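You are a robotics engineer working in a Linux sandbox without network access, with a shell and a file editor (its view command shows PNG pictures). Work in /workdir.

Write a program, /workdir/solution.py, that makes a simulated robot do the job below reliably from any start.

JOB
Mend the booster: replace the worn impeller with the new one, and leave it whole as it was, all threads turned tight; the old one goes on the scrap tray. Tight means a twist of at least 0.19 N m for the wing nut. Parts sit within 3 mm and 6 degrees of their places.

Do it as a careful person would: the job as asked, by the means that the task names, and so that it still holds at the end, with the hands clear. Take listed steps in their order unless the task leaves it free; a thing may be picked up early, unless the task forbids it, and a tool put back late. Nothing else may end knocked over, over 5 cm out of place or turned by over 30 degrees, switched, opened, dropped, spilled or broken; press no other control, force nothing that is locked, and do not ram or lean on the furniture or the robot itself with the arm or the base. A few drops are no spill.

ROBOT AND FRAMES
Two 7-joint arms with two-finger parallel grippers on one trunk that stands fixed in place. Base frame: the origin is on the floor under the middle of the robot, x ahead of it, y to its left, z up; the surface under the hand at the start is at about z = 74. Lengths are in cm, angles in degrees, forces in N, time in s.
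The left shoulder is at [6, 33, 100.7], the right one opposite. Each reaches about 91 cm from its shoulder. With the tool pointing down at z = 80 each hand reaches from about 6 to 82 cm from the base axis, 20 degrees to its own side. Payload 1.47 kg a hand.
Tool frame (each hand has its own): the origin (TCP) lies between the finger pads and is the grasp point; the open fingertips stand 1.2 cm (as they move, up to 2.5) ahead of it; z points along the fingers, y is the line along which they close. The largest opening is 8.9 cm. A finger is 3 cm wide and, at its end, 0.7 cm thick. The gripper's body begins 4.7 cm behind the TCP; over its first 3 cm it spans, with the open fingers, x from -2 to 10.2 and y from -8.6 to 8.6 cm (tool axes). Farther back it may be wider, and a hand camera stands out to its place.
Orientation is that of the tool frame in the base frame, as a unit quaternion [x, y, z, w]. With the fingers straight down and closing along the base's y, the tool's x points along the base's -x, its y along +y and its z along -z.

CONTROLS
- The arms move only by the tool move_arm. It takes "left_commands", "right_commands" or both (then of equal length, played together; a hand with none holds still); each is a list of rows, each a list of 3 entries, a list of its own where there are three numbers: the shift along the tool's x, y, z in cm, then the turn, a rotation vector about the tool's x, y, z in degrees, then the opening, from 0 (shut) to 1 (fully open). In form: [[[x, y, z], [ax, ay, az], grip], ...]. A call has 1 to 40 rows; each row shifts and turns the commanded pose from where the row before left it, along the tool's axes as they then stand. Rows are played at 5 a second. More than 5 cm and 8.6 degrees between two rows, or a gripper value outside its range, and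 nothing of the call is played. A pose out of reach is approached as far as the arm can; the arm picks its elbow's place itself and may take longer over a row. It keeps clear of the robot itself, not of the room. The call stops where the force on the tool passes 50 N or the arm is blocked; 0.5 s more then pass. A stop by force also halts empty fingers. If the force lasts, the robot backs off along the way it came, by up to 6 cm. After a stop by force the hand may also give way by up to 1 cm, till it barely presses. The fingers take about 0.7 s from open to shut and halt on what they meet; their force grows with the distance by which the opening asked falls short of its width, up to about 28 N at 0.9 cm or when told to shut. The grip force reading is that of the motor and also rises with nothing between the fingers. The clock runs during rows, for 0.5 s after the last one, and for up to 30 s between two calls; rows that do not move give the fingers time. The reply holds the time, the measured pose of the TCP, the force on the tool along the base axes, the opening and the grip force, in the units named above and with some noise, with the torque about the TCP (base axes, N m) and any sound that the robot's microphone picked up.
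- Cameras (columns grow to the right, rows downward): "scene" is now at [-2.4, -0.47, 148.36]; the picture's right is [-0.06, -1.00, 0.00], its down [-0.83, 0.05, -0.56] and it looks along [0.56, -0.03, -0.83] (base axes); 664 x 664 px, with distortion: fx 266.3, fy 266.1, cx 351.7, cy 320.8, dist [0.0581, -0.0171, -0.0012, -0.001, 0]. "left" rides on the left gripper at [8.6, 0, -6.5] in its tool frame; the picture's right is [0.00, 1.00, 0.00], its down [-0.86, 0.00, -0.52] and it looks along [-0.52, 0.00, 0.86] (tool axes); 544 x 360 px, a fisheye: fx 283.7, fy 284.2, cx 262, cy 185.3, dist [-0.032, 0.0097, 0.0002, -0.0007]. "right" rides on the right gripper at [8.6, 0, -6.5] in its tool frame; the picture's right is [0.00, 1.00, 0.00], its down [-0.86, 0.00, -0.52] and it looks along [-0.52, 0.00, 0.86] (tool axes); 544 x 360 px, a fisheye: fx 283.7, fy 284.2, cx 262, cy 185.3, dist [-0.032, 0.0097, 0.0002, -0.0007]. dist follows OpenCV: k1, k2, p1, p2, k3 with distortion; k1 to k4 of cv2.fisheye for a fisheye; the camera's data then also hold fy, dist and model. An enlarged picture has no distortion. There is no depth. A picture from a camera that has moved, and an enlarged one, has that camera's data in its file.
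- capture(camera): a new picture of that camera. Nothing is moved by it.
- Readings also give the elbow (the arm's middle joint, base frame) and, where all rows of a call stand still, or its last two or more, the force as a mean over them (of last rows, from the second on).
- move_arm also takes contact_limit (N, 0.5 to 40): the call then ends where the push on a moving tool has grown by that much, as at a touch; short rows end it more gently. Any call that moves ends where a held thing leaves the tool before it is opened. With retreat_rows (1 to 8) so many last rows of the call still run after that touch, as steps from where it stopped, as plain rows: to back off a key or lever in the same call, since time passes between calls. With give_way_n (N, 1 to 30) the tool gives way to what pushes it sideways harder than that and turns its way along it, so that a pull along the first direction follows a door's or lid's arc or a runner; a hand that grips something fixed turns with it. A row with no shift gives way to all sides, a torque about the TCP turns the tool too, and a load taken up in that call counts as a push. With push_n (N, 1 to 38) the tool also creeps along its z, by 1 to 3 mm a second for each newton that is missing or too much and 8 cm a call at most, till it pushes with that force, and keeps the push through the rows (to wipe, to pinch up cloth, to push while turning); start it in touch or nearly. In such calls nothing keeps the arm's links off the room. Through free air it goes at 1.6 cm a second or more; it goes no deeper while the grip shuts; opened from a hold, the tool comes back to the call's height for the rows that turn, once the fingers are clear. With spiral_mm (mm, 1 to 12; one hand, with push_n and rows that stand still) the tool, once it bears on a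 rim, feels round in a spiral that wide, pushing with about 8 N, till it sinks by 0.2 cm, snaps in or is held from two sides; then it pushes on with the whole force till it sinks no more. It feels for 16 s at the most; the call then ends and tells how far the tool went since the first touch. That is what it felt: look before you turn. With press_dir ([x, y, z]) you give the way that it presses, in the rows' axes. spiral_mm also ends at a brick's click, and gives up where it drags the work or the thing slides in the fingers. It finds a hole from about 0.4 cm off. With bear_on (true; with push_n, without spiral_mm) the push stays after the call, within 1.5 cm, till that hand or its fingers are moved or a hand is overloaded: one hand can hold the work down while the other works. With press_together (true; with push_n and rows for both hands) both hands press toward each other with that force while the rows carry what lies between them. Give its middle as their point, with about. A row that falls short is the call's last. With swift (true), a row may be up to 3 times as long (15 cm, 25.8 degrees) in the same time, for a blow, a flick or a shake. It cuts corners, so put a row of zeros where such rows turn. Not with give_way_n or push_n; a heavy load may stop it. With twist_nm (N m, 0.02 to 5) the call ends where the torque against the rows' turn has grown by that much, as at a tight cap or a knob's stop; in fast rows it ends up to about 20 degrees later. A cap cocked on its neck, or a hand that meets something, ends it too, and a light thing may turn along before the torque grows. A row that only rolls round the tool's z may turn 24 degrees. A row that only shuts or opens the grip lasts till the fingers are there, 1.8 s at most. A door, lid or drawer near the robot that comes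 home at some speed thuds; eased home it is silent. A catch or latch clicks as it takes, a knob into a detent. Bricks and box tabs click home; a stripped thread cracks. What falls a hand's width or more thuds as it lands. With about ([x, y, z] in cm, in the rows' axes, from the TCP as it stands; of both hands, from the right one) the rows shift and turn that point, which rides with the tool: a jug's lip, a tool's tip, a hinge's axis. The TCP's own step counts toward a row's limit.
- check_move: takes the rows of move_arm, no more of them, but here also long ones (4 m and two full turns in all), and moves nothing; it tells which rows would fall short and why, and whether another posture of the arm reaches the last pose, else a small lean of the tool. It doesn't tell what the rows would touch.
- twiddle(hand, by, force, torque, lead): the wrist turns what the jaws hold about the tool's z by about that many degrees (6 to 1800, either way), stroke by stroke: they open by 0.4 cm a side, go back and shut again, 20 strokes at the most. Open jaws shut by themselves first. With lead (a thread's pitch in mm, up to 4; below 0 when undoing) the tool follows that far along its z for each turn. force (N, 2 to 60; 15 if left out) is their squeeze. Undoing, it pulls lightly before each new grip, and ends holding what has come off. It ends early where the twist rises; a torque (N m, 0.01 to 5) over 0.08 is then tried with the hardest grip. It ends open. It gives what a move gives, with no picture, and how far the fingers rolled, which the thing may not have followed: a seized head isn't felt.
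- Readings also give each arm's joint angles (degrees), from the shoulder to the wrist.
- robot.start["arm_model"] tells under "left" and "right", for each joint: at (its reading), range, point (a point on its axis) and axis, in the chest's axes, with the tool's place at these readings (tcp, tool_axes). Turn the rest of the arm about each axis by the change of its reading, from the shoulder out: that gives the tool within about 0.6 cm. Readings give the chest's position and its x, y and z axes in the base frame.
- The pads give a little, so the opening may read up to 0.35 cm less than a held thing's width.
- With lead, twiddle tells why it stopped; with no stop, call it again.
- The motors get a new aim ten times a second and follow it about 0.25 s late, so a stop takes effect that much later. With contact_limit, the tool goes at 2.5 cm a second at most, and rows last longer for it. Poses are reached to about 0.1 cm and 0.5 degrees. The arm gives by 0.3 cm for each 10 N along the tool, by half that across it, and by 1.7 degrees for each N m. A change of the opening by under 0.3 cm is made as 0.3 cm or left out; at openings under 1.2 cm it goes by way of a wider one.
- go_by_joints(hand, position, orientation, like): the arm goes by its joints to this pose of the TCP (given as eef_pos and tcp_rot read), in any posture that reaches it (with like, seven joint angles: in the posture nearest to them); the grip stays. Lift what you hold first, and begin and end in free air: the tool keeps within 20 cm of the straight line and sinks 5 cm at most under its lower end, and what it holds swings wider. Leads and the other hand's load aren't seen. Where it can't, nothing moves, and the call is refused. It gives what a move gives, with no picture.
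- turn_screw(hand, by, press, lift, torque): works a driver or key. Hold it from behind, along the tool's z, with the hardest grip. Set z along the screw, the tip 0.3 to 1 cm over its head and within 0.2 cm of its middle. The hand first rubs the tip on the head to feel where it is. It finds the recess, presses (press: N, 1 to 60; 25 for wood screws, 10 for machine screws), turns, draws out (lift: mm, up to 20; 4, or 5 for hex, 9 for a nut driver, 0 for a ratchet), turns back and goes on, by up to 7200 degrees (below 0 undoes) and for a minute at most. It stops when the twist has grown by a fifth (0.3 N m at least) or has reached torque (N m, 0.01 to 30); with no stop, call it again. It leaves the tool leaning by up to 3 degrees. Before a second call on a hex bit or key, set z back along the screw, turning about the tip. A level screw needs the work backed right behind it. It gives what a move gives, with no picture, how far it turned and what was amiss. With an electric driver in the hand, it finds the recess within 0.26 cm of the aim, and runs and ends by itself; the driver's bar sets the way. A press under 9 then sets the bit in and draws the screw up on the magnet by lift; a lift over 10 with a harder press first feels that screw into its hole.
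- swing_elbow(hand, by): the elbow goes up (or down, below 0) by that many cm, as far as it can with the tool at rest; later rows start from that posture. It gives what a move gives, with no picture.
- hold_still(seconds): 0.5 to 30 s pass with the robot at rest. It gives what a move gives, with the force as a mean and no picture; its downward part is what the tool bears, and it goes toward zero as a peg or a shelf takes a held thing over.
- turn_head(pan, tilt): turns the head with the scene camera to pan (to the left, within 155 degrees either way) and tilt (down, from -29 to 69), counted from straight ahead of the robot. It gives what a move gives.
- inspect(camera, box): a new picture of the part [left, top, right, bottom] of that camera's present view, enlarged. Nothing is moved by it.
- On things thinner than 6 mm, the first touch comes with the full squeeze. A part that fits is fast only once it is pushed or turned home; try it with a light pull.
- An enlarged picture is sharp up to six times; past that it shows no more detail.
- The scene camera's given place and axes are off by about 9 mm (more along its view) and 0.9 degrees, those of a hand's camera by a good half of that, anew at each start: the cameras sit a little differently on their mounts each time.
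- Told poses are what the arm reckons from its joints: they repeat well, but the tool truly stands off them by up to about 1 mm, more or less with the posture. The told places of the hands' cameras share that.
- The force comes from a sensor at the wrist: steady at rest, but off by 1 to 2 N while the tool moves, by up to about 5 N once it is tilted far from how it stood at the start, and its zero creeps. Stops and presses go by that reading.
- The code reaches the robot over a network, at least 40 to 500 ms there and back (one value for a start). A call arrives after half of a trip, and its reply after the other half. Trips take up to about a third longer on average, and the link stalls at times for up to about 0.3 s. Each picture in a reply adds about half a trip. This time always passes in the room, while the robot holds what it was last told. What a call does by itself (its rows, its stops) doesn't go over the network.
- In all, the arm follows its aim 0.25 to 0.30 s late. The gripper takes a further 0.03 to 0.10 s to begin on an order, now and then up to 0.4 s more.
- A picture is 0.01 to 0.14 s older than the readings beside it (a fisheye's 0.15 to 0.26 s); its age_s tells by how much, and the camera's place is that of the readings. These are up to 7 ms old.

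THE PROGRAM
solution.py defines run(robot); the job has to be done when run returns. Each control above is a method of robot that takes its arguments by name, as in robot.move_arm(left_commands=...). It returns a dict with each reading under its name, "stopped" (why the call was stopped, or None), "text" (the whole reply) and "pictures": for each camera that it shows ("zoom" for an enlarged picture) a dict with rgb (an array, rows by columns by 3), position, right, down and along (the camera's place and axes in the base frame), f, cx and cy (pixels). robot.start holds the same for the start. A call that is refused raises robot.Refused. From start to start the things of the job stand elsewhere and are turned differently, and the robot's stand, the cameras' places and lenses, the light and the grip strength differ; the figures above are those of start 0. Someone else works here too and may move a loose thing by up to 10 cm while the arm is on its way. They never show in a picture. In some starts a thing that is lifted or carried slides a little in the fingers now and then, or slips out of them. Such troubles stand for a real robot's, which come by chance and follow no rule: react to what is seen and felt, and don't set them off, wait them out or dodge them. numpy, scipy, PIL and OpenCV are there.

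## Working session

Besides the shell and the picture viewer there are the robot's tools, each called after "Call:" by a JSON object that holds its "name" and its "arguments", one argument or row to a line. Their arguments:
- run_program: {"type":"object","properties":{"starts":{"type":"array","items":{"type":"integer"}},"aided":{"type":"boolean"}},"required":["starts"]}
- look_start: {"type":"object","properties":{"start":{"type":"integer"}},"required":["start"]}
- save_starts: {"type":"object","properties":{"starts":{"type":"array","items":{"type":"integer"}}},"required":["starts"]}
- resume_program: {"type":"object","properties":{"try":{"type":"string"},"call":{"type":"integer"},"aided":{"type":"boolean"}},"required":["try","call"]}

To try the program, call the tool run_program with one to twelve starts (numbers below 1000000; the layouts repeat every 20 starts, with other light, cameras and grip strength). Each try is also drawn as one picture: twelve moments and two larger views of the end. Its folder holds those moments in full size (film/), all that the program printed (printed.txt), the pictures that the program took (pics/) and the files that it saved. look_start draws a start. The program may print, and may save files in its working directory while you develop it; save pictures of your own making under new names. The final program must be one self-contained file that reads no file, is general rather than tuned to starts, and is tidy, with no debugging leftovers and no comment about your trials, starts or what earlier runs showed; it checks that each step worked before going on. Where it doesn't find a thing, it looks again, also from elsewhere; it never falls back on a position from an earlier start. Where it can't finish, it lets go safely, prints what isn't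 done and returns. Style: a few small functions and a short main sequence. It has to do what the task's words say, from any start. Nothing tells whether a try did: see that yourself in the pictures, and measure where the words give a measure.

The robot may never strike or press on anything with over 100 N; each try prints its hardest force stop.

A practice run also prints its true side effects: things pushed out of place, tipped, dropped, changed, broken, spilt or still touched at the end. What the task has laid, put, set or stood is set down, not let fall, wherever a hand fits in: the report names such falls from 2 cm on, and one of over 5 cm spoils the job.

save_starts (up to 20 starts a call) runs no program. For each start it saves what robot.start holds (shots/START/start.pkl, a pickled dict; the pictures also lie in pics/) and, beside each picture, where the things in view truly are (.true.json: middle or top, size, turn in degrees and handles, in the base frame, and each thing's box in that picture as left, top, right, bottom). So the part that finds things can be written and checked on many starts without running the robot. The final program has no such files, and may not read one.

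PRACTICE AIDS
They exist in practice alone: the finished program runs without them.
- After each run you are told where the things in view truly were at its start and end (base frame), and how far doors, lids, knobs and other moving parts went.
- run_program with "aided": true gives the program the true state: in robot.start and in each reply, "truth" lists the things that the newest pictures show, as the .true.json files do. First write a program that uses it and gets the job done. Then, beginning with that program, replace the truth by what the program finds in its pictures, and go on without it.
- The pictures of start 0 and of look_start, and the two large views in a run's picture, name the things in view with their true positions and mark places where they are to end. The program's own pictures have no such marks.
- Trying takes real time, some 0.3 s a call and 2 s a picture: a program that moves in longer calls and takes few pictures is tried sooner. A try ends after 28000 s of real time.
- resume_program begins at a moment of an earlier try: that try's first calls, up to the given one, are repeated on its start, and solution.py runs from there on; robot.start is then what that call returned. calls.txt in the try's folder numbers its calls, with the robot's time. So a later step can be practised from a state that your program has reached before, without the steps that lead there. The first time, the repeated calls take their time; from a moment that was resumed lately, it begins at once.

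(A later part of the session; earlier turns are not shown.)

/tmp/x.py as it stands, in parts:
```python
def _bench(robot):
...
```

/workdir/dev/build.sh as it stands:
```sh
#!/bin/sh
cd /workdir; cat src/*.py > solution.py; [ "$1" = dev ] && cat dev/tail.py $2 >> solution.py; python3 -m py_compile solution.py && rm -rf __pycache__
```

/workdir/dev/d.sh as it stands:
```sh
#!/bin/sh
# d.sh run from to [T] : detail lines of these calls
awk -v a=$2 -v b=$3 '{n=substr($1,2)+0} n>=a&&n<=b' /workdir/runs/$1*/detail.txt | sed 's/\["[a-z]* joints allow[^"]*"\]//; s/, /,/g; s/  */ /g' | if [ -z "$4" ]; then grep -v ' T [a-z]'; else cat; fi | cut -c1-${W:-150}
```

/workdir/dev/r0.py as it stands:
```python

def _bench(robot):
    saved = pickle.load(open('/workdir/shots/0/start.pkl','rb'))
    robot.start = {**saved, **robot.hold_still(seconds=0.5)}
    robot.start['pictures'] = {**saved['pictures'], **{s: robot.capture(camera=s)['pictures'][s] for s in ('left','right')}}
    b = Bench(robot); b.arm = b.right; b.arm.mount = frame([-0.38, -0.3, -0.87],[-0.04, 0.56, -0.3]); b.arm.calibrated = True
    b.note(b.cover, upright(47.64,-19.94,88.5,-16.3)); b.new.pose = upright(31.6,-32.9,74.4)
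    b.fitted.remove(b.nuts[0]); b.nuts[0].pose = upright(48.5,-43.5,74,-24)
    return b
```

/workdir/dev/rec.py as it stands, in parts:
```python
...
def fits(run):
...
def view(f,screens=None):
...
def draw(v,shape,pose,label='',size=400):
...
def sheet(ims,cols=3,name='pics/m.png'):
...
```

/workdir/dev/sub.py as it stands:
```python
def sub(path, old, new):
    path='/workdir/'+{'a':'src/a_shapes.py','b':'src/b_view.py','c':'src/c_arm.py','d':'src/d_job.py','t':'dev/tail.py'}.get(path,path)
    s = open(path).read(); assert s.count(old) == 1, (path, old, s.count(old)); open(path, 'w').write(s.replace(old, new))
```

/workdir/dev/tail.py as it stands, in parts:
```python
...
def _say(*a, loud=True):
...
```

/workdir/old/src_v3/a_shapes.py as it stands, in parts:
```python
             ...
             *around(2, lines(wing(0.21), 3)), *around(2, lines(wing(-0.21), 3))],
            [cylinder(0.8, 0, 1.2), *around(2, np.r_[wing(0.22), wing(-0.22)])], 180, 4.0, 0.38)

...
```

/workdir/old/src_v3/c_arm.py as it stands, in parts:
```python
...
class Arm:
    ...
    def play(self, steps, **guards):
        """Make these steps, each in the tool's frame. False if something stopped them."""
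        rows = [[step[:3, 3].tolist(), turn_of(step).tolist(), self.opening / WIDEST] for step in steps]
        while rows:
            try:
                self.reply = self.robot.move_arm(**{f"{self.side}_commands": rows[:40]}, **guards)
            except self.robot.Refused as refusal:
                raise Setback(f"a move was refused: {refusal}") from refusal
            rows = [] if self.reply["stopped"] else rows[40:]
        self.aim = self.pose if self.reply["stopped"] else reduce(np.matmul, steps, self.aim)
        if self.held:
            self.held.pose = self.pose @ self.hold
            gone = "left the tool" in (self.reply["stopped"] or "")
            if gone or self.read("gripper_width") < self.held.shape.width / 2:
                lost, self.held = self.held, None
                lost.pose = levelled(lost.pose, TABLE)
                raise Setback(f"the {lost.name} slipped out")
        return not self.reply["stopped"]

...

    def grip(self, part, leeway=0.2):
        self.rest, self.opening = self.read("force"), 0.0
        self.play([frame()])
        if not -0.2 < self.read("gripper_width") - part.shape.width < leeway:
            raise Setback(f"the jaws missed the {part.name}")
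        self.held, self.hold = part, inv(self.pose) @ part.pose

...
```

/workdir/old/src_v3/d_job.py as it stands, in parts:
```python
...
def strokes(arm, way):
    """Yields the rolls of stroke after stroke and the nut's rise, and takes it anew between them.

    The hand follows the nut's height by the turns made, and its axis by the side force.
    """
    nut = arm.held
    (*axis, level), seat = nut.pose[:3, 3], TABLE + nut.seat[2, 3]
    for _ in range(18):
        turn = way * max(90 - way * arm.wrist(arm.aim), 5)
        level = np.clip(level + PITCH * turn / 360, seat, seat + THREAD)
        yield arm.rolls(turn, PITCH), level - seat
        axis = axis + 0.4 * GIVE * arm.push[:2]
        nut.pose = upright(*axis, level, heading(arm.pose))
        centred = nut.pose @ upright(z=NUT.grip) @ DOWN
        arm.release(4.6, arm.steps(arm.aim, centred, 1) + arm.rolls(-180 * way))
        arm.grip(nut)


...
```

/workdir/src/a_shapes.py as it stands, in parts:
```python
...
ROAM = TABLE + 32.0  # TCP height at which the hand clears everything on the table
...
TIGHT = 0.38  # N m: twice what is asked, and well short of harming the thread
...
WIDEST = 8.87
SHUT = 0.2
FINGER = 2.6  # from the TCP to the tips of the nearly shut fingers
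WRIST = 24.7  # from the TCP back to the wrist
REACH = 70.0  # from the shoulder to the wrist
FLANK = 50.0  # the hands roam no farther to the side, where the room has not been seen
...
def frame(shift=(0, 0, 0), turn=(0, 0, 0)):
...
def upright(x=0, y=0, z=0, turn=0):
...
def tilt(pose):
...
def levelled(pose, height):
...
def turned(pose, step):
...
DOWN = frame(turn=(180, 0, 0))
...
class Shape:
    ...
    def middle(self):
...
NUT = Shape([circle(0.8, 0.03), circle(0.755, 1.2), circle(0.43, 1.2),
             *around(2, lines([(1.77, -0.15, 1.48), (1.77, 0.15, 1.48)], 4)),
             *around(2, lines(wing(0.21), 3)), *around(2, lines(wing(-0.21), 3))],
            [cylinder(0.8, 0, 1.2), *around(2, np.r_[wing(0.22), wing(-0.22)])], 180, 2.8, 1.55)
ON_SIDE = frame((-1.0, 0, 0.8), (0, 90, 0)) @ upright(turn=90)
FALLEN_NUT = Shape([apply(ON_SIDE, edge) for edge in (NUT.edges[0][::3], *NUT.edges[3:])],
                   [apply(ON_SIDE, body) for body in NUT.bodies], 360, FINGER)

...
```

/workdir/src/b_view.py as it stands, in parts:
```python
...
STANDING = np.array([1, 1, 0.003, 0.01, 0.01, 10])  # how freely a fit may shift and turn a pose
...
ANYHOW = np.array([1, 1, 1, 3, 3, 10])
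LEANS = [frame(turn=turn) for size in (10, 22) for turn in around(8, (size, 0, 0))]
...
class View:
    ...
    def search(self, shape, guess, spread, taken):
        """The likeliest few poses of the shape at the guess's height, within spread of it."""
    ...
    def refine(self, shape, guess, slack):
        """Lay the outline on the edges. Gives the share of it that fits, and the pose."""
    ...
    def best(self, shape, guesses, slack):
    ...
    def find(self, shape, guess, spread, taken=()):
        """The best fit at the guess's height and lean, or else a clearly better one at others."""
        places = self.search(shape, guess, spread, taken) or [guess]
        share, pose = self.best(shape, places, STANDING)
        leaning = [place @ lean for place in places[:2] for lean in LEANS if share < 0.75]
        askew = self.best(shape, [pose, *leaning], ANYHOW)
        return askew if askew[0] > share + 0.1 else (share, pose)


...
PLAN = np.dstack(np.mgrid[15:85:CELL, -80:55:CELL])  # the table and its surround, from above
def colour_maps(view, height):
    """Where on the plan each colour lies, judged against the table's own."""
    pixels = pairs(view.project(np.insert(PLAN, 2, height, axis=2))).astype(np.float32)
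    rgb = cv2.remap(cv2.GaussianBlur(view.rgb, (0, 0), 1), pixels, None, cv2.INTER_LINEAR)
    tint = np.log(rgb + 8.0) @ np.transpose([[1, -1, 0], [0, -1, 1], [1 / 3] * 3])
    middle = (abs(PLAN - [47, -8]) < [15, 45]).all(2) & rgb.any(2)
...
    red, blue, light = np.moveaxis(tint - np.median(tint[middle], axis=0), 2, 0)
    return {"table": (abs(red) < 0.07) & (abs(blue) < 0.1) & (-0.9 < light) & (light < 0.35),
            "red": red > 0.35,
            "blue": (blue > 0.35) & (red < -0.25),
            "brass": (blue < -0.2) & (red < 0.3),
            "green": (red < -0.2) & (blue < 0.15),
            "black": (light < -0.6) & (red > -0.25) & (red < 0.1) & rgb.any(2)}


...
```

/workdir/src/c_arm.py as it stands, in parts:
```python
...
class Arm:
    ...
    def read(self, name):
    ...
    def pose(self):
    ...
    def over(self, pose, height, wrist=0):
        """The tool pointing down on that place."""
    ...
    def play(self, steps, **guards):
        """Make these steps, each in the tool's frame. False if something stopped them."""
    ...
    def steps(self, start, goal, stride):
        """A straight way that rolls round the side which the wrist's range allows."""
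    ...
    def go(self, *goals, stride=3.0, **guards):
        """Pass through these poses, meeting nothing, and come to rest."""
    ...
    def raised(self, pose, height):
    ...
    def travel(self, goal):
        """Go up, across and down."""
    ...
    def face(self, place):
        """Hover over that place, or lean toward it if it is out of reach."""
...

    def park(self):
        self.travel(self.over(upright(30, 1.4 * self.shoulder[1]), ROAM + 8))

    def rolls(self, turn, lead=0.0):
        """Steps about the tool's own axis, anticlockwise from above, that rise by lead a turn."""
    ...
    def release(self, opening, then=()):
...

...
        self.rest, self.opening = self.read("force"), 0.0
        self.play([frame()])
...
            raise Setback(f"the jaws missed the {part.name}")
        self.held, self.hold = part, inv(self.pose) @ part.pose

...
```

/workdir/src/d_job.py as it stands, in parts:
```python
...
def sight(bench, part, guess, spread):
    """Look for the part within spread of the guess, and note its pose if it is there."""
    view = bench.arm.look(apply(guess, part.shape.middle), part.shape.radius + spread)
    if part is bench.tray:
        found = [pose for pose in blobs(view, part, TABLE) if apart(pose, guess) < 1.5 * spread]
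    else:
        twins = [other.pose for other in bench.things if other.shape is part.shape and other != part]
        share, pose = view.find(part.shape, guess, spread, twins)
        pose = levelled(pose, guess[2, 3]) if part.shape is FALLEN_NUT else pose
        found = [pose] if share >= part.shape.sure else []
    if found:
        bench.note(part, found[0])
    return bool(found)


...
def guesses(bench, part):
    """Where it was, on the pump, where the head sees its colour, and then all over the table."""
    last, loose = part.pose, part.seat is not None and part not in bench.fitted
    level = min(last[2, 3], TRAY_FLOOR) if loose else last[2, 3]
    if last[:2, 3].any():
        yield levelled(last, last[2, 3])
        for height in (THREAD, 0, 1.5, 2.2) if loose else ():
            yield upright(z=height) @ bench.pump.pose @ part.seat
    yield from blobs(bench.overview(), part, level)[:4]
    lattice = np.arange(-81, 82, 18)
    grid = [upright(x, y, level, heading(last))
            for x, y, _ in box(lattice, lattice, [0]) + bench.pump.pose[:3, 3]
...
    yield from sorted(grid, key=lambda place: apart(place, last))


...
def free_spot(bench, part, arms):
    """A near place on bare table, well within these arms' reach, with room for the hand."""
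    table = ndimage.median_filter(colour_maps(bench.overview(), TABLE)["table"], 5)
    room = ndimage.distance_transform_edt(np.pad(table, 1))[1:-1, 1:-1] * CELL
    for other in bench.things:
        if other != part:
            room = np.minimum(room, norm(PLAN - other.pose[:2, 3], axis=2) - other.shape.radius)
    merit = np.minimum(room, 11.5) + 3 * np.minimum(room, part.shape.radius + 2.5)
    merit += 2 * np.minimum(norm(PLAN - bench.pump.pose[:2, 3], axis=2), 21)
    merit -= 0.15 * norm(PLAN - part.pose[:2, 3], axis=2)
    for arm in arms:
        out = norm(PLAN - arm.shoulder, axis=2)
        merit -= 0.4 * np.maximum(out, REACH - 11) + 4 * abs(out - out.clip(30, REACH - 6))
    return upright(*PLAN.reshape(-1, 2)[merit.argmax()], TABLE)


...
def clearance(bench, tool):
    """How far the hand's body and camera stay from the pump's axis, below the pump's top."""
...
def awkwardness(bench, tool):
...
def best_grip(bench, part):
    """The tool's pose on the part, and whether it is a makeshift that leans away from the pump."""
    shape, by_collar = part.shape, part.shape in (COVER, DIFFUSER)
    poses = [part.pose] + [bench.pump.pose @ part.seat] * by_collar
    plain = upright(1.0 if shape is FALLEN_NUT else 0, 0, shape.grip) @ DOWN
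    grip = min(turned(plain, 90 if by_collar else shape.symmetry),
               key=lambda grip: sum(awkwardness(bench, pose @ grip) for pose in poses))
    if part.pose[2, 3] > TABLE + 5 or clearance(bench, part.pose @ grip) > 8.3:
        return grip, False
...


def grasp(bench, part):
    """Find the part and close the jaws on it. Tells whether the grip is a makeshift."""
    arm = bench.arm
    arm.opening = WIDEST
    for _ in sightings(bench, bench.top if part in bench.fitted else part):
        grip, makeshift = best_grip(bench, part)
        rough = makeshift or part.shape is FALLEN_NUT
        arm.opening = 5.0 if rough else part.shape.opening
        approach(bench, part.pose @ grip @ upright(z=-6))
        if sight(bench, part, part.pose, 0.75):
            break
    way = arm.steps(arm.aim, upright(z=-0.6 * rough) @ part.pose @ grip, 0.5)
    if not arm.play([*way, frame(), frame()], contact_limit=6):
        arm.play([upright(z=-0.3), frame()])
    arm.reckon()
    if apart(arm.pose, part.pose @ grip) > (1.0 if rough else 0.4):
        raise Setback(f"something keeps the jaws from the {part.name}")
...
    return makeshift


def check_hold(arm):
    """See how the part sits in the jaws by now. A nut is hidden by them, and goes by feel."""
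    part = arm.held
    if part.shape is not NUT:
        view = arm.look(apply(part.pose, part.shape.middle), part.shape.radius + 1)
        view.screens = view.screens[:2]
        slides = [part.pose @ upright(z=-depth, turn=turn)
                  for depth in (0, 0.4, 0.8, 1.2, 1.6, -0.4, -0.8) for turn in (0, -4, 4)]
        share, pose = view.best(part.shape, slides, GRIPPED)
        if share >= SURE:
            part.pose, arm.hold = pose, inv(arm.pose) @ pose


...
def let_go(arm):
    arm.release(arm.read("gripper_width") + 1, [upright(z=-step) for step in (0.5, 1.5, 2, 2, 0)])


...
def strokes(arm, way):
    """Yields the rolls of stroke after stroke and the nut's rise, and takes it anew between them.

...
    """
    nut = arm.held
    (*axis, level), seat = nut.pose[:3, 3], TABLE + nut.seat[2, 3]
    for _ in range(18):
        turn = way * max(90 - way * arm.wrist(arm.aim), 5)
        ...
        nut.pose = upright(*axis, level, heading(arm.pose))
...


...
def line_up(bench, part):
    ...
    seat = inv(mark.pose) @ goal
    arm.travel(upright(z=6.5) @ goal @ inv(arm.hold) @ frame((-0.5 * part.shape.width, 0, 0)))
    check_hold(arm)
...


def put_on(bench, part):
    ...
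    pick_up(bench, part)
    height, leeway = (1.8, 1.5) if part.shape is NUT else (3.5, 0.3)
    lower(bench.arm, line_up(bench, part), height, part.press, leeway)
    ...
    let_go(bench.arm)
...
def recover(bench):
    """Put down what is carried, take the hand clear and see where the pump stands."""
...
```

```bash
cd /workdir/dev && python3 - <<'E'
from sub import sub
sub('a',"180, 4.0, 0.38)","180, 2.8, 1.55)")
sub('a',"360, FINGER, NUT.width)","360, FINGER)")
sub('a',"WIDEST = 8.87\n","WINGS = 4.0  # height of the TCP over a nut that is held by its wings, not by its hub\nWIDEST = 8.87\nSHUT = 0.2\n")
sub('c',"self.held.shape.width / 2:","SHUT:")
sub('c','''    def grip(self, part, leeway=0.2):
        self.rest, self.opening = self.read("force"), 0.0
        self.play([frame()])
        if not -0.2 < self.read("gripper_width") - part.shape.width < leeway:
''','''    def grip(self, part, anyhow):
        self.rest, self.opening = self.read("force"), 0.0
        self.play([frame()])
        width = self.read("gripper_width")
        if not (width > SHUT if anyhow else abs(width - part.shape.width) < 0.2):
''')
sub('d',"arm.grip(part, 3.5 if rough else 0.2)","arm.grip(part, anyhow=rough)")
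sub('d','''        centred = nut.pose @ upright(z=NUT.grip) @ DOWN
        arm.release(4.6, arm.steps(arm.aim, centred, 1) + arm.rolls(-180 * way))
        arm.grip(nut)
''','''        centred = nut.pose @ upright(z=NUT.grip if way * (level - seat) > 0.55 else WINGS) @ DOWN
        arm.release(4.5, arm.steps(arm.aim, centred, 0.7) + arm.rolls(-180 * way))
        arm.grip(nut, anyhow=True)
''')
sub('d','''    The hand follows the nut's height by the turns made, and its axis by the side force.
''','''    The hand follows the nut's height by the turns made, and its axis by the side force. It turns
    the nut by the wings, and takes the deeper hold on the hub before the nut comes free.
''')
sub('d',"(1.2, 0.75) if part.shape is NUT","(1.8, 1.5) if part.shape is NUT")
sub('d','''    tips = 0.8 if shape is NUT else shape.grip - FINGER + 0.6
    leaning = frame((0, 0, tips), (0, 25, 0)) @ upright(z=FINGER) @ DOWN
    return min(turned(leaning, 15), key=lambda grip: awkwardness(bench, part.pose @ grip)), True
''','''    leaning = [frame((0, 0, shape.grip - FINGER + lean / 40), (0, lean, 0)) @ upright(z=FINGER) @ DOWN
               for lean in (0, 12, 25)]
    return min((grip for pose in leaning for grip in turned(pose, 15)),
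               key=lambda grip: awkwardness(bench, part.pose @ grip) + tilt(grip) / 2), True
''')
sub('d',"if 20 < x < 74 and -74 < y < 50]","if 20 < x < 80 and -74 < y < 50]")
sub('d',"frame((-0.5 * part.shape.width, 0, 0))","frame((-0.4 * part.shape.width, 0, 0))") if 0 else None
sub('b',"    middle = (abs(PLAN - [47, -8]) < [15, 45]).all(2) & rgb.any(2)\n","    middle = (abs(PLAN - [47, -8]) < [15, 45]).all(2) & rgb.any(2)\n    middle = middle if middle.any() else rgb.any(2)\n")
E
./build.sh dev /tmp/x.py
```

```text
(no output)
```

```bash
cd /workdir/dev; cat > x1.py <<'E'
def _main(robot):
    b = _bench(robot)
    for step in (take_off, put_on, take_off):
        for _ in range(2):
            try: step(b, b.nuts[0]); break
            except Setback: recover(b)
        else: return
E
cat r0.py x1.py > /tmp/x.py; ./build.sh dev /tmp/x.py
```

```text
(no output)
```

Call:
{"name": "resume_program", "arguments": {
  "try": "018_start0",
  "call": 84,
  "aided": true
}}

```text
start 0: the program ran to its end; ended at 385 s after 98 calls; force stops 0; side effects: none; picture: runs/022_start0/film.png
truly, at the start (base frame, cm): booster pump middle [47.8, -20.0, 82.2], turned -106.0 degrees; new impeller middle [31.6, -32.9, 75.6], turned -86.0 degrees; casing cover middle [47.7, -19.9, 90.8], turned -106.0 degrees; wing nut middle [49.4, -13.6, 90.3], turned -106.0 degrees; wing nut middle [45.9, -26.3, 90.3], turned -106.0 degrees; scrap tray middle [38.9, 23.0, 75.1], turned -162.0 degrees; spares tray middle [31.6, -32.9, 74.7], turned -86.0 degrees
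truly, at the end (base frame, cm): booster pump middle [47.8, -20.0, 82.2], turned -106.0 degrees; new impeller middle [31.6, -32.9, 75.6], turned -86.0 degrees; casing cover middle [47.6, -20.0, 90.8], turned -106.0 degrees; wing nut middle [49.4, -13.6, 90.3], turned -106.0 degrees; wing nut middle [36.7, -57.1, 75.0], turned 65.0 degrees; scrap tray middle [38.9, 23.0, 75.1], turned -162.0 degrees; spares tray middle [31.6, -32.9, 74.7], turned -86.0 degrees
[93 380s] !! grasp the right hand did not get where it was sent
[93 380s] !! take_off the right hand did not get where it was sent
[96 383s] !! grasp the right hand did not get where it was sent
[96 383s] !! take_off the right hand did not get where it was sent
```

```bash
cd /workdir; W=150 dev/d.sh 022 1 70 T | grep -v -E "T (worn|casing|diff|booster|new|scrap|spares|pump)" | sed 's/T \[[^]]*\] w/w/' | head -110
```

```text
[1 187s] T wing nut [49.4,-13.6,90.3] -106.0 0 89.3
[1 187s] T wing nut [51.8,-32.5,74.8] 145.0 90 73.4
[3 187s] take_off right wing nut wall 3
[3 187s] grasp right wing nut wall 3
[4 190s] r 10 [48.57,-43.5,106.15] [-0.2,0.1] h-13.6 F [-0.2,-0.7,-0.4] w 8.87 0.0 J7 0.8 
[5 190s] find NUT pic 0 0.41 [51.52,-32.6,73.23] [3.7,8.8] h7.9 d [-1.67,11.18,-0.77] [1.1,9.6,31.6]
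[7 190s] find FALLEN_NUT pic 2 0.71 [51.98,-32.63,74.13] [-18.5,-7.4] h58.5 d [0.27,-0.03,0.13] [-9.8,-19.4,80.4]
[8 198s] r 14 [52.92,-34.28,82.75] [-0.0,11.7] h-61.3 F [-0.5,-0.5,0.0] w 4.96 0.2 J7 46.7 
[9 198s] find FALLEN_NUT pic 3 0.42 [52.55,-31.93,74.0] [0.0,0.0] h158.8 d [0.89,-0.12,0.0] [-0.0,0.0,100.3]
[10 203s] r 17 [45.8,-26.29,106.01] [0.1,-0.1] h9.4 F [0.1,-0.4,-0.5] w 4.96 0.1 J7 -0.6 
[11 203s] find NUT pic 4 0.34 [43.4,-25.94,90.05] [-0.0,0.0] h-18.4 d [-2.38,-0.35,-0.0] [-0.0,0.0,-2.1]
[13 203s] find FALLEN_NUT pic 6 0.63 [40.65,-29.82,87.67] [5.1,-17.0] h-164.2 d [-0.93,0.43,-2.38] [22.8,-1.8,136.7]
[14 213s] r 24 [39.75,-30.08,98.55] [0.2,0.1] h-164.1 F [-0.3,-0.7,-0.4] w 4.96 0.1 J7 158.4 
[15 213s] find FALLEN_NUT pic 7 0.29 [40.31,-29.0,90.05] [0.0,-0.0] h-8.8 d [0.11,-0.88,0.0] [0.0,0.0,155.4]
[16 221s] r 24 [45.8,-26.33,106.03] [-0.1,0.1] h9.6 F [-0.7,0.0,-0.6] w 4.96 0.0 J7 -0.8 
[17 221s] find NUT pic 8 0.35 [43.13,-26.06,89.3] [-0.0,0.0] h-21.0 d [-2.61,-0.54,-0.0] [-0.0,0.0,-4.7]
[19 221s] find FALLEN_NUT pic 10 0.60 [40.56,-29.83,87.46] [3.6,-16.4] h-165.4 d [0.51,0.2,-1.84] [3.5,-16.5,-0.6]
[20 231s] r 25 [39.57,-30.02,98.03] [-0.3,-0.2] h-165.2 F [-0.6,-0.5,-0.5] w 4.96 0.0 J7 159.0 
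[21 231s] find FALLEN_NUT pic 11 0.32 [39.78,-29.1,89.34] [7.6,-9.8] h-19.2 d [0.57,-0.9,0.04] [15.5,6.0,146.1]
[22 238s] r 25 [45.84,-26.26,106.02] [-0.0,0.0] h9.6 F [-0.4,-0.5,-0.4] w 4.96 0.0 J7 -0.8 
[23 238s] find NUT pic 12 0.35 [43.29,-26.12,90.8] [0.0,-0.0] h-15.0 d [-2.44,-0.56,0.0] [0.0,-0.0,1.3]
[25 238s] find FALLEN_NUT pic 14 0.52 [41.1,-29.21,89.58] [-14.5,-23.3] h-128.7 d [0.92,-0.03,-1.22] [-6.6,-27.1,33.0]
[26 238s] find FALLEN_NUT pic 15 0.43 [47.59,-20.22,90.8] [-0.0,-0.0] h125.7 d [-0.39,0.85,0.0] [-0.0,-0.0,-69.0]
[27 238s] find FALLEN_NUT pic 16 0.41 [49.56,-14.61,90.8] [0.0,-0.0] h75.5 d [0.1,0.61,0.0] [0.0,-0.0,-119.1]
[28 248s] r 3 [45.83,-26.27,106.02] [-0.0,0.0] h9.6 F [-0.3,-0.6,-0.5] w 4.96 0.2 J7 -0.8 
[29 248s] find NUT pic 17 0.37 [44.5,-25.73,91.5] [0.0,-0.0] h-12.6 d [-1.39,0.16,0.0] [0.0,-0.0,3.7]
[31 248s] find FALLEN_NUT pic 19 0.49 [40.04,-30.46,88.61] [6.9,-6.5] h69.6 d [2.51,0.86,-2.89] [-3.1,-11.2,-124.4]
[32 248s] find FALLEN_NUT pic 20 0.43 [47.8,-20.39,91.5] [-0.0,-0.0] h121.1 d [-0.37,0.76,-0.0] [-0.0,-0.0,-73.6]
[33 248s] find FALLEN_NUT pic 21 0.42 [49.7,-15.12,91.5] [-0.0,0.0] h83.1 d [0.2,0.59,-0.0] [-0.0,0.0,-111.5]
[35 259s] r 8 [31.26,-32.27,105.99] [0.1,-0.2] h1.7 F [-0.2,-0.3,-0.2] w 4.96 0.1 J7 0.7 
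[36 259s] find NUT pic 23 0.29 [27.33,-27.39,74.0] [-0.0,0.0] h-159.3 d [2.56,-5.69,-0.0] [-0.0,0.0,6.1]
[38 259s] find FALLEN_NUT pic 25 0.40 [32.21,-33.89,74.0] [0.0,-0.0] h-152.8 d [-0.22,0.98,-0.0] [0.0,-0.0,12.5]
[39 266s] r 14 [63.72,-26.22,105.95] [-0.1,0.0] h6.8 F [-0.5,-0.2,-0.7] w 4.96 0.0 J7 0.4 
[40 266s] find NUT pic 26 0.35 [68.21,-20.04,74.0] [0.0,0.0] h-117.9 d [-5.89,-4.88,0.0] [0.0,0.0,47.5]
[42 266s] find FALLEN_NUT pic 28 0.43 [64.03,-25.26,74.67] [-6.9,7.7] h-0.1 d [0.58,0.38,0.67] [-12.4,-8.6,165.1]
[43 266s] find FALLEN_NUT pic 29 0.39 [74.8,-29.98,74.0] [-0.0,-0.0] h130.4 d [0.86,0.53,0.0] [-0.0,0.0,-64.3]
[44 276s] r 15 [26.01,-33.51,106.0] [0.1,0.0] h-1.7 F [-0.2,-0.8,-0.4] w 4.96 0.1 J7 2.1 
[45 276s] find NUT pic 30 0.37 [8.77,-28.3,74.0] [0.0,-0.0] h-176.1 d [8.58,-7.61,-0.0] [-0.0,-0.0,-10.7]
[47 276s] find FALLEN_NUT pic 32 0.49 [30.86,-32.03,73.45] [5.7,-8.4] h36.0 d [-0.54,-0.61,-0.55] [-10.1,-10.0,-157.6]
[48 283s] r 6 [25.97,-23.75,105.99] [-0.0,-0.1] h24.8 F [-0.1,-0.7,-0.9] w 4.96 0.2 J7 -6.8 
[49 283s] find NUT pic 33 0.35 [8.83,-28.22,74.0] [0.0,-0.0] h140.6 d [10.97,1.75,0.0] [0.0,-0.0,-54.0]
[51 283s] find FALLEN_NUT pic 35 0.33 [29.61,-31.78,74.0] [0.0,0.0] h-13.7 d [0.75,0.35,-0.0] [-0.0,0.0,151.6]
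[52 291s] r 15 [56.63,-46.87,105.99] [-0.2,-0.0] h-15.4 F [-0.2,-0.6,-0.8] w 4.96 0.0 J7 -1.3 
[53 291s] find NUT pic 36 0.00 [51.02,-36.48,74.0] [0.0,0.0] h38.2 d [-9.39,7.27,0.0] [0.0,0.0,62.2]
[55 294s] r 8 [38.68,-46.94,106.01] [0.2,0.0] h-22.8 F [-0.2,-0.7,-0.6] w 4.96 0.1 J7 5.0 
[56 294s] find NUT pic 38 0.48 [28.55,-39.79,73.13] [11.4,14.8] h-8.0 d [-12.13,2.43,-0.87] [9.2,16.3,14.3]
[58 300s] r 11 [56.64,-28.96,105.97] [-0.1,0.2] h4.5 F [-0.4,-0.7,-1.2] w 4.96 0.1 J7 0.1 
[59 300s] find NUT pic 40 0.41 [46.97,-24.41,74.0] [0.0,-0.0] h-8.3 d [-10.68,0.2,-0.0] [0.0,0.0,15.7]
[61 300s] find FALLEN_NUT pic 42 0.38 [64.87,-24.54,74.0] [0.0,-0.0] h51.7 d [0.68,0.12,-0.0] [-0.0,-0.0,-143.0]
[62 300s] find FALLEN_NUT pic 43 0.79 [51.82,-32.73,73.71] [-16.6,-0.9] h54.7 d [-0.07,0.0,-0.29] [-8.5,19.8,-138.9]
[63 309s] r 11 [51.88,-32.76,99.99] [-0.1,0.1] h-65.1 F [-0.4,-0.4,-0.5] w 4.96 0.0 J7 65.5 
[64 317s] r 8 {'contact_limit': 10} [51.84,-32.8,82.56] [-0.1,0.1] h-65.1 F [-0.3,-0.6,-0.7] w 4.96 0.0 J7 64.5 
[65 317s] find FALLEN_NUT pic 44 0.84 [51.93,-32.61,73.89] [-17.8,-0.3] h55.3 d [0.16,-0.02,-0.11] [-17.8,-0.4,0.6]
[66 322s] r 16 {'contact_limit': 6} [51.96,-32.57,76.32] [-0.1,0.1] h-65.1 F [-0.2,-0.6,0.1] w 4.96 0.0 J7 64.0 ['stopped in row 16 
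[67 323s] r 2 [51.94,-32.6,76.55] [-0.1,0.1] h-65.1 F [-0.2,-0.7,-0.9] w 4.96 0.2 J7 64.0 
[68 325s] r 1 [51.94,-32.6,76.55] [-0.1,0.1] h-65.1 F [-0.2,-0.7,-1.0] w 2.04 27.9 J7 64.0 
[68 325s] T wing nut [51.9,-32.5,74.8] 120.0 89 73.7
[68 325s] -> 1.0
[68 325s] free_spot right wing nut wall 193
[69 325s] -> [44.75,-48.0,74.0] [0.0,0.0] h0.0
[70 330s] r 23 [44.74,-48.06,80.54] [0.1,-0.1] h-15.6 F [-0.2,-0.3,-0.6] w 2.04 28.0 J7 -8.6 
[70 330s] T wing nut [44.6,-48.0,78.7] 170.0 89 77.5
```

```bash
cd /workdir; W=400 dev/d.sh 022 71 99 T | grep -v -E "T (worn|casing|diff|booster|new|scrap|spares|pump)" | sed 's/T \[[^]]*\] w/w/' | cut -c1-270; cd dev; cat > t10.py <<'E'
from rec import *
Z=sorted(glob.glob('/workdir/runs/022_start0/pics/*_zoom.png')); ims=[]
for f in fits('022_start0'):
    if f['call'] in (3,6,44):
        f['file']=Z[f['call']+1]; v=view(f); ims.append(draw(v,f['S'],f['pose']))
        print(v.best(f['S'],[f['guess']@l for l in LEANS],ANYHOW)[0], v.refine(f['S'],f['guess'],STANDING)[0])
sheet(ims)
E
python3 t10.py
```

```text
[71 330s] best FALLEN_NUT pic 46 0.49 [43.67,-47.81,76.5] [-1.7,-1.9] h108.8 d [0.53,0.98,-1.49] [-1.3,-1.9,4.0]
[71 330s] lower wall 209
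[72 332s] r 5 [44.74,-48.0,78.74] [0.1,-0.1] h-15.6 F [0.0,-0.5,-0.7] w 2.04 28.1 J7 -9.9 
[72 332s] T wing nut [44.6,-48.0,76.9] 170.0 89 75.8
[73 336s] r 20 {'contact_limit': 2.5} [44.77,-47.99,76.65] [0.1,-0.1] h-15.6 F [-0.4,-0.4,-0.2] w 2.04 27.7 J7 -11.7 ['stopped in row 16 (right hand): the force on the tool changed by as much as was asked; the commanded pose now ']
[73 336s] T wing nut [44.6,-47.9,74.8] 168.0 89 73.7
[74 337s] r 1 [44.79,-47.99,76.65] [0.1,-0.1] h-15.6 F [-2.0,0.3,4.3] w 2.04 28.0 J7 -11.6 
[74 337s] T wing nut [44.7,-48.0,74.8] 168.0 89 73.7
[75 338s] r 1 [44.79,-48.0,76.65] [0.1,-0.1] h-15.6 F [-0.2,-0.5,-0.1] w 2.04 27.8 J7 -11.7 
[76 340s] r 7 [44.77,-48.01,82.73] [-0.0,0.1] h-15.6 F [-0.4,-0.2,-1.0] w 3.08 0.1 J7 -6.8 
[76 340s] T wing nut [44.5,-47.9,74.8] 165.0 90 73.4
[76 340s] grasp right wing nut wall 223
[77 343s] r 10 [44.79,-47.95,106.04] [-0.3,-0.2] h-20.5 F [-0.4,-0.7,-0.6] w 8.87 0.1 J7 2.9 
[78 343s] find NUT pic 47 0.40 [44.18,-48.45,74.0] [0.0,0.0] h100.9 d [-0.26,0.71,0.0] [0.0,0.0,-3.9]
[80 343s] find FALLEN_NUT pic 49 0.76 [44.71,-48.02,73.92] [-17.5,-2.1] h76.4 d [0.24,-0.02,-0.08] [-17.7,2.3,-28.5]
[81 352s] r 20 [44.88,-47.02,82.59] [0.1,0.2] h76.6 F [-0.1,-0.4,-0.7] w 4.96 0.1 J7 -97.8 
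[82 352s] find FALLEN_NUT pic 50 0.90 [44.75,-48.01,74.1] [-18.5,1.4] h73.4 d [0.02,-0.03,0.1] [-18.4,1.9,-2.8]
[83 358s] r 16 {'contact_limit': 6} [45.08,-47.03,76.29] [-0.0,0.2] h73.4 F [-0.2,-0.5,-0.2] w 4.96 0.1 J7 -101.6 ['stopped in row 15 (right hand): the force on the tool changed by as much as was asked; the commanded pose now ']
[84 359s] r 2 [45.07,-47.04,76.6] [-0.1,0.1] h73.4 F [-0.5,-0.6,-1.1] w 4.96 0.1 J7 -101.2 
[85 360s] r 1 [45.28,-47.12,76.97] [-0.4,0.2] h73.4 F [0.7,-1.3,5.4] w 1.48 28.4 J7 -100.8 
[85 360s] T wing nut [45.0,-48.1,75.7] 164.0 90 73.8
[85 360s] -> 0.0
[85 360s] stand_up wall 248
[85 360s] free_spot right wing nut wall 248
[86 360s] -> [37.75,-57.75,74.0] [0.0,0.0] h0.0
[87 368s] r 34 [36.73,-57.14,80.72] [-0.1,-64.8] h-45.4 F [-0.4,-0.8,-1.1] w 1.48 28.2 J7 8.0 
[87 368s] T wing nut [37.2,-57.6,79.3] 62.0 25 77.5
[87 368s] lower wall 262
[88 370s] r 5 [36.76,-57.15,78.93] [-0.1,-64.8] h-45.4 F [-0.1,-0.7,-1.2] w 1.48 27.7 J7 15.8 
[88 370s] T wing nut [37.2,-57.6,77.5] 62.0 25 75.7
[89 374s] r 20 {'contact_limit': 2.5} [36.71,-57.05,76.69] [-0.1,-64.8] h-45.4 F [-0.1,-0.9,-0.8] w 1.48 27.4 J7 26.9 ['stopped in row 17 (right hand): the force on the tool changed by as much as was asked; the commanded pose now ']
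[89 374s] T wing nut [37.2,-57.5,75.3] 62.0 25 73.5
[90 374s] r 1 [36.7,-57.04,76.69] [0.0,-65.0] h-45.4 F [-1.0,-0.1,3.9] w 1.48 27.7 J7 27.0 
[91 375s] r 1 [36.69,-57.03,76.68] [-0.3,-65.1] h-45.0 F [-0.4,-0.5,-0.4] w 1.48 28.0 J7 28.6 
[91 375s] T wing nut [37.1,-57.5,75.3] 62.0 25 73.5
[92 379s] r 7 [32.84,-53.24,79.22] [-0.6,-65.0] h-44.7 F [0.1,-0.6,-0.7] w 2.48 0.0 J7 96.8 
[92 379s] T wing nut [36.7,-57.1,75.0] 65.0 0 74.0
[92 379s] grasp right wing nut wall 277
[93 380s] r 17 [32.85,-53.17,83.44] [-0.5,-65.1] h-44.9 F [-0.3,-0.6,-1.3] w 8.87 0.1 J7 79.1 ["right hand out of reach,approached as far as the arm can: row 2 (row 2: the arm would meet the robot's body; "]
[93 380s] !! grasp the right hand did not get where it was sent
[93 380s] !! take_off the right hand did not get where it was sent
[93 380s] recover wall 279
[94 381s] r 7 [32.85,-53.18,83.42] [-0.5,-65.1] h-44.9 F [-0.2,-0.7,-1.1] w 8.87 0.1 J7 77.7 ["right hand out of reach,approached as far as the arm can: row 2 (row 2: the arm would meet the robot's body; "]
[95 382s] r 10 [32.85,-53.17,83.43] [-0.3,-65.1] h-45.0 F [-0.2,-0.5,-1.1] w 8.87 0.1 J7 77.7 ["right hand out of reach,approached as far as the arm can: row 1 (row 1: the arm would meet the robot's body; "]
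[95 382s] take_off right wing nut wall 280
[95 382s] grasp right wing nut wall 280
[96 383s] r 16 [32.85,-53.17,83.43] [-0.3,-65.1] h-45.0 F [-0.2,-0.6,-1.2] w 8.87 0.1 J7 77.7 ["right hand out of reach,approached as far as the arm can: row 1 (row 1: the arm would meet the robot's body; "]
[96 383s] !! grasp the right hand did not get where it was sent
[96 383s] !! take_off the right hand did not get where it was sent
[96 383s] recover wall 281
[97 384s] r 7 [32.85,-53.17,83.43] [-0.3,-65.1] h-45.0 F [-0.1,-0.5,-1.2] w 8.87 0.2 J7 77.7 ["right hand out of reach,approached as far as the arm can: row 2 (row 2: the arm would meet the robot's body; "]
[98 385s] r 10 [32.85,-53.17,83.43] [-0.3,-65.1] h-45.0 F [-0.2,-0.6,-1.2] w 8.87 0.0 J7 77.7 ["right hand out of reach,approached as far as the arm can: row 1 (row 1: the arm would meet the robot's body; "]
0.8490566037735849 0.2631578947368421
0.36065573770491804 0.16129032258064516
0.8392857142857143 0.36666666666666664
```

View /workdir/pics/m.png

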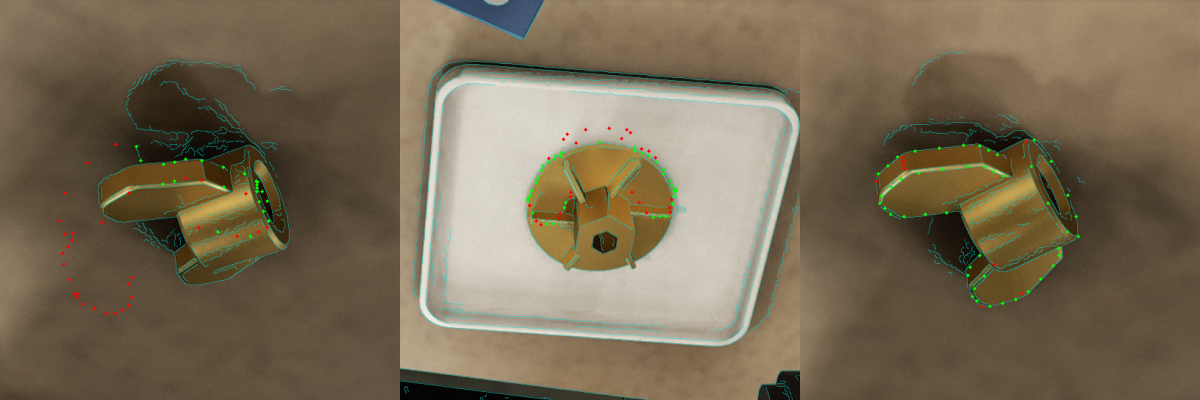

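```bash
cd /workdir/dev; cat > x2.py <<'E'
def _main(robot):
    b = _bench(robot); arm = b.arm
    def J(): return arm.read('joint angles').round().astype(int).tolist(), arm.read('elbow').round().astype(int).tolist()
    for xy, ws in (((52,-46),(0,-30)),((60,-44),(0,-30,30)),((48,6),(0,-30,-60,-90))):
        for w in ws:
            arm.travel(arm.over(upright(*xy), 104)); j0 = J()
            goal = arm.over(upright(*xy), 82, w) @ frame(turn=(0,65,0))
            try:
                if clearance(b, goal) < 9: _say(xy, w, 'pump'); continue
                arm.travel(goal); j1 = J(); arm.face(upright(*xy)); _say(xy, w, j0, '|', j1, '|', J())
            except Setback:
                _say(xy, w, 'stuck', J()); arm.reply = robot.swing_elbow(hand='right', by=30); arm.aim = arm.pose; _say(J(), arm.reply['text'][-200:]); arm.face(upright(*xy)); _say(J())
    arm.reply = robot.swing_elbow(hand='right', by=30); _say(J(), arm.reply['text'][-200:])
    arm.reply = robot.swing_elbow(hand='right', by=30); _say(J(), arm.reply['text'][-200:])
E
cat r0.py x2.py > /tmp/x.py; ./build.sh dev /tmp/x.py
```

```text
(no output)
```

Call:
{"name": "resume_program", "arguments": {
  "try": "018_start0",
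  "call": 84,
  "aided": true
}}

```text
start 0: the program ran to its end; ended at 274 s after 30 calls; force stops 0; side effects: none; picture: runs/023_start0/film.png
truly, at the start (base frame, cm): booster pump middle [47.8, -20.0, 82.2], turned -106.0 degrees; new impeller middle [31.6, -32.9, 75.6], turned -86.0 degrees; casing cover middle [47.7, -19.9, 90.8], turned -106.0 degrees; wing nut middle [49.4, -13.6, 90.3], turned -106.0 degrees; wing nut middle [45.9, -26.3, 90.3], turned -106.0 degrees; scrap tray middle [38.9, 23.0, 75.1], turned -162.0 degrees; spares tray middle [31.6, -32.9, 74.7], turned -86.0 degrees
truly, at the end (base frame, cm): booster pump middle [47.8, -20.0, 82.2], turned -106.0 degrees; new impeller middle [31.6, -32.9, 75.6], turned -86.0 degrees; diffuser middle [47.6, -20.0, 89.0], turned -106.0 degrees; casing cover middle [47.6, -20.0, 90.8], turned -106.0 degrees; wing nut middle [49.4, -13.6, 90.3], turned -106.0 degrees; wing nut middle [51.8, -32.5, 74.8], turned 145.0 degrees; worn impeller middle [47.6, -20.0, 88.0], turned -106.0 degrees; scrap tray middle [38.9, 23.0, 75.1], turned -162.0 degrees; pump leaflet middle [71.5, -12.0, 87.3], turned -87.0 degrees
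```

```bash
cd /workdir; sed 's/, /,/g' runs/023*/brief.txt | cut -c1-230
```

```text
[6 198s] (52,-46) 0 ([-7,0,-8,105,0,75,0],[11,-34,130]) | ([-26,38,11,155,1,-77,-7],[26,-42,121]) | ([0,0,-16,102,0,78,0],[11,-34,130])
[9 208s] (52,-46) -30 ([0,0,-16,105,0,75,0],[11,-34,130]) | ([-41,15,39,148,-127,58,156],[17,-38,128]) | ([-3,0,-13,102,0,78,0],[11,-34,130])
[12 218s] (60,-44) 0 ([-2,15,-11,87,3,79,-2],[19,-34,128]) | ([-23,40,12,142,2,-66,-9],[28,-41,120]) | ([4,15,-19,83,5,82,-3],[19,-34,128])
[13 219s] (60,-44) -30 pump
[16 228s] (60,-44) 30 ([4,15,-19,87,5,79,-4],[19,-34,128]) | ([14,26,-37,134,129,58,-148],[23,-32,125]) | ([4,15,-18,83,5,82,-3],[19,-34,128])
[19 241s] (48,6) 0 ([35,20,10,80,-3,81,2],[18,-24,126]) | ([43,41,0,138,0,-63,0],[23,-17,120]) | ([41,20,2,75,-1,85,0],[17,-23,126])
[22 251s] (48,6) -30 ([41,19,2,80,-1,80,1],[17,-23,127]) | ([44,24,10,129,-126,48,153],[18,-21,125]) | ([39,20,5,76,-2,84,1],[17,-23,126])
[25 261s] (48,6) -60 ([39,19,5,80,-2,80,1],[17,-24,127]) | ([56,34,6,113,-87,66,143],[17,-16,122]) | ([38,20,6,76,-2,84,2],[17,-23,126])
[28 272s] (48,6) -90 ([38,20,7,80,-2,81,2],[17,-23,127]) | ([65,50,-2,84,-57,86,137],[17,-10,116]) | ([40,20,3,77,-1,84,0],[17,-23,127])
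[29 273s] ([40,20,3,77,-1,84,0],[17,-23,127]) 26.61]
right hand out of reach,approached as far as the arm can: row 1
chest position: [0.01,0.0,100.71]
chest axes: [[1.0,0.0,0.0],[0.0,1.0,0.0],[0.0,0.0,1.0]]
head pan,tilt: [-3.5,56.1]
[30 274s] ([40,20,3,77,-1,84,0],[17,-23,127]) 26.61]
right hand out of reach,approached as far as the arm can: row 1
chest position: [0.01,0.0,100.71]
chest axes: [[1.0,0.0,0.0],[0.0,1.0,0.0],[0.0,0.0,1.0]]
head pan,tilt: [-3.5,56.1]
```

```bash
cd /workdir/dev && python3 - <<'E'
from sub import sub
sub('b','''        places = self.search(shape, guess, spread, taken) or [guess]
''','''        places = [guess, *self.search(shape, guess, spread, taken)]
''')
sub('b',"places[:2]","places[:3]")
sub('d','''        pose = levelled(pose, guess[2, 3]) if part.shape is FALLEN_NUT else pose
        found = [pose] if share >= part.shape.sure else []
''','''        found = [pose] if share >= part.shape.sure else []
    if part.shape is FALLEN_NUT:
        found = [levelled(pose, guess[2, 3]) for pose in found if abs(pose - guess)[2, 3] < 1]
''')
sub('d','''    merit += 2 * np.minimum(norm(PLAN - bench.pump.pose[:2, 3], axis=2), 21)
    merit -= 0.15 * norm(PLAN - part.pose[:2, 3], axis=2)
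    for arm in arms:
        out = norm(PLAN - arm.shoulder, axis=2)
        merit -= 0.4 * np.maximum(out, REACH - 11) + 4 * abs(out - out.clip(30, REACH - 6))
''','''    merit -= 0.15 * norm(PLAN - part.pose[:2, 3], axis=2) + 4 * np.maximum(abs(PLAN[..., 1]), FLANK)
    back, inward = WRIST * bench.arm.hold[0, 2], bench.arm.shoulder - PLAN
    for place in (PLAN, PLAN + back * inward / norm(inward, axis=2, keepdims=True)):  # jaws, wrist
        merit += np.minimum(norm(place - bench.pump.pose[:2, 3], axis=2), 21)
    for arm in arms:
        out = norm(PLAN - arm.shoulder, axis=2)
        merit -= 0.4 * np.maximum(out, REACH - 11) + 4 * abs(out - out.clip(30 + back, REACH - 6))
''')
sub('d','''    arm.release(arm.read("gripper_width") + 1, [upright(z=-step) for step in (0.5, 1.5, 2, 2, 0)])
''','''    up = arm.pose[2, :3]
    arm.release(arm.read("gripper_width") + 1, [frame(up * step) for step in (0.5, 1.5, 2, 2, 0)])
''')
sub('d',"    if part.shape is not NUT:\n        view = arm.look","    if part.shape not in (NUT, FALLEN_NUT):\n        view = arm.look")
sub('c','''    def park(self):''','''    def raise_elbow(self):
        with suppress(self.robot.Refused):
            self.reply = self.robot.swing_elbow(hand=self.side, by=30)
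            self.aim = self.pose

    def park(self):''')
sub('d','''        arm.opening = WIDEST
        arm.go(arm.raised(arm.aim, ROAM))
''','''        arm.opening = WIDEST
        arm.raise_elbow()
        arm.go(arm.raised(arm.aim, ROAM))
''')
E
cat r0.py x1.py > /tmp/x.py; ./build.sh dev /tmp/x.py
```

```text
(no output)
```

Call:
{"name": "resume_program", "arguments": {
  "try": "018_start0",
  "call": 84,
  "aided": true
}}

```text
start 0: the program ran to its end; ended at 526 s after 163 calls; force stops 0; side effects: none; picture: runs/024_start0/film.png
truly, at the start (base frame, cm): booster pump middle [47.8, -20.0, 82.2], turned -106.0 degrees; new impeller middle [31.6, -32.9, 75.6], turned -86.0 degrees; casing cover middle [47.7, -19.9, 90.8], turned -106.0 degrees; wing nut middle [49.4, -13.6, 90.3], turned -106.0 degrees; wing nut middle [45.9, -26.3, 90.3], turned -106.0 degrees; scrap tray middle [38.9, 23.0, 75.1], turned -162.0 degrees; spares tray middle [31.6, -32.9, 74.7], turned -86.0 degrees
truly, at the end (base frame, cm): booster pump middle [47.8, -20.1, 82.2], turned -106.0 degrees; new impeller middle [31.6, -32.9, 75.6], turned -86.0 degrees; casing cover middle [47.6, -20.0, 90.8], turned -106.0 degrees; wing nut middle [49.5, -13.7, 90.3], turned -106.0 degrees; wing nut middle [48.5, -43.0, 75.0], turned 75.0 degrees; scrap tray middle [38.9, 23.0, 75.1], turned -162.0 degrees; spares tray middle [31.6, -32.9, 74.7], turned -86.0 degrees; pump leaflet middle [71.5, -12.0, 87.3], turned -87.0 degrees
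```

```bash
cd /workdir; sed 's/, /,/g; s/  */ /g' runs/024*/brief.txt | cut -c1-130 | head -70
```

```text
[3 187s] take_off right wing nut wall 3
[3 187s] grasp right wing nut wall 3
[5 190s] find NUT pic 0 0.41 [51.52,-32.6,73.23] [3.7,8.8] h7.9 d [-1.67,11.18,-0.77] [1.1,9.6,31.6]
[7 190s] find FALLEN_NUT pic 2 0.66 [51.87,-32.57,73.97] [-14.3,-3.1] h57.2 d [0.14,-0.02,-0.03] [-9.6,-12.7,80.4]
[9 199s] find FALLEN_NUT pic 3 0.85 [51.88,-32.51,73.82] [-18.1,-1.0] h55.7 d [0.06,0.02,-0.18] [-18.1,-0.7,-1.7]
[12 208s] -> 1.0
[12 208s] free_spot right wing nut wall 30
[13 208s] -> [44.5,-48.5,74.0] [0.0,0.0] h0.0
[14 213s] lower wall 40
[19 223s] grasp right wing nut wall 52
[21 226s] find NUT pic 5 0.37 [43.94,-47.02,74.0] [-0.0,0.0] h138.4 d [1.59,0.16,-0.0] [-0.0,0.0,33.4]
[23 226s] find FALLEN_NUT pic 7 0.66 [44.39,-48.18,73.87] [-11.1,2.1] h48.5 d [0.1,0.08,-0.13] [-9.2,7.4,-56.1]
[25 235s] find FALLEN_NUT pic 8 0.92 [44.5,-48.32,73.79] [-13.8,0.2] h46.2 d [-0.04,-0.17,-0.21] [-13.8,0.5,-2.3]
[28 244s] -> 0.0
[28 244s] stand_up wall 83
[28 244s] free_spot right wing nut wall 83
[29 244s] -> [44.25,3.0,74.0] [0.0,0.0] h0.0
[30 252s] lower wall 96
[35 262s] grasp right wing nut wall 111
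[37 267s] find NUT pic 10 0.82 [43.72,2.48,74.0] [0.0,-0.0] h52.8 d [-0.11,0.78,0.0] [-0.0,-0.0,-67.0]
[39 270s] find NUT pic 11 0.83 [43.8,2.46,74.0] [0.0,-0.0] h51.8 d [0.03,-0.08,0.0] [-0.0,0.0,-0.9]
[41 276s] -> 0.0
[41 276s] free_spot right wing nut wall 126
[42 276s] -> [33.5,-4.0,74.0] [0.0,0.0] h0.0
[43 281s] lower wall 136
[48 291s] put_on right wing nut wall 147
[48 291s] grasp right wing nut wall 147
[50 294s] find NUT pic 13 0.79 [33.52,-4.08,74.0] [-0.0,0.0] h45.2 d [-0.06,-0.09,0.0] [-0.0,0.0,0.3]
[52 298s] find NUT pic 14 0.86 [33.5,-3.97,74.0] [-0.0,-0.0] h45.0 d [0.07,0.09,0.0] [-0.0,-0.0,-0.1]
[54 303s] -> 0.0
[54 303s] line_up right wing nut wall 160
[56 308s] find STUD pic 15 1.00 [45.86,-26.3,90.4] [0.0,-0.0] h-6.3 d [0.07,-0.02,-0.0] [0.0,-0.0,0.0]
[56 308s] -> [45.86,-26.3,90.05] [0.0,-0.0] h-6.3
[56 308s] lower wall 167
[61 316s] catch_thread wall 183
[64 320s] screw_tight wall 195
[105 406s] find NUT pic 16 0.91 [45.81,-26.33,89.3] [0.0,-0.0] h161.2 d [0.07,-0.05,0.0] [0.0,-0.0,0.6]
[105 406s] take_off right wing nut wall 385
[105 406s] grasp right wing nut wall 385
[107 409s] find COVER pic 17 0.83 [47.61,-19.95,88.5] [-0.0,0.0] h-15.8 d [-0.03,-0.02,-0.0] [-0.0,0.0,0.5]
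[109 414s] find NUT pic 18 0.83 [45.83,-26.3,89.3] [0.0,-0.0] h161.5 d [0.01,-0.05,-0.0] [0.0,0.0,-0.2]
[111 419s] -> 0.0
[113 421s] unscrew wall 407
[156 510s] -> 1.0
[156 510s] free_spot right wing nut wall 620
[157 510s] -> [48.5,-43.0,74.0] [0.0,0.0] h0.0
[158 516s] lower wall 628
```

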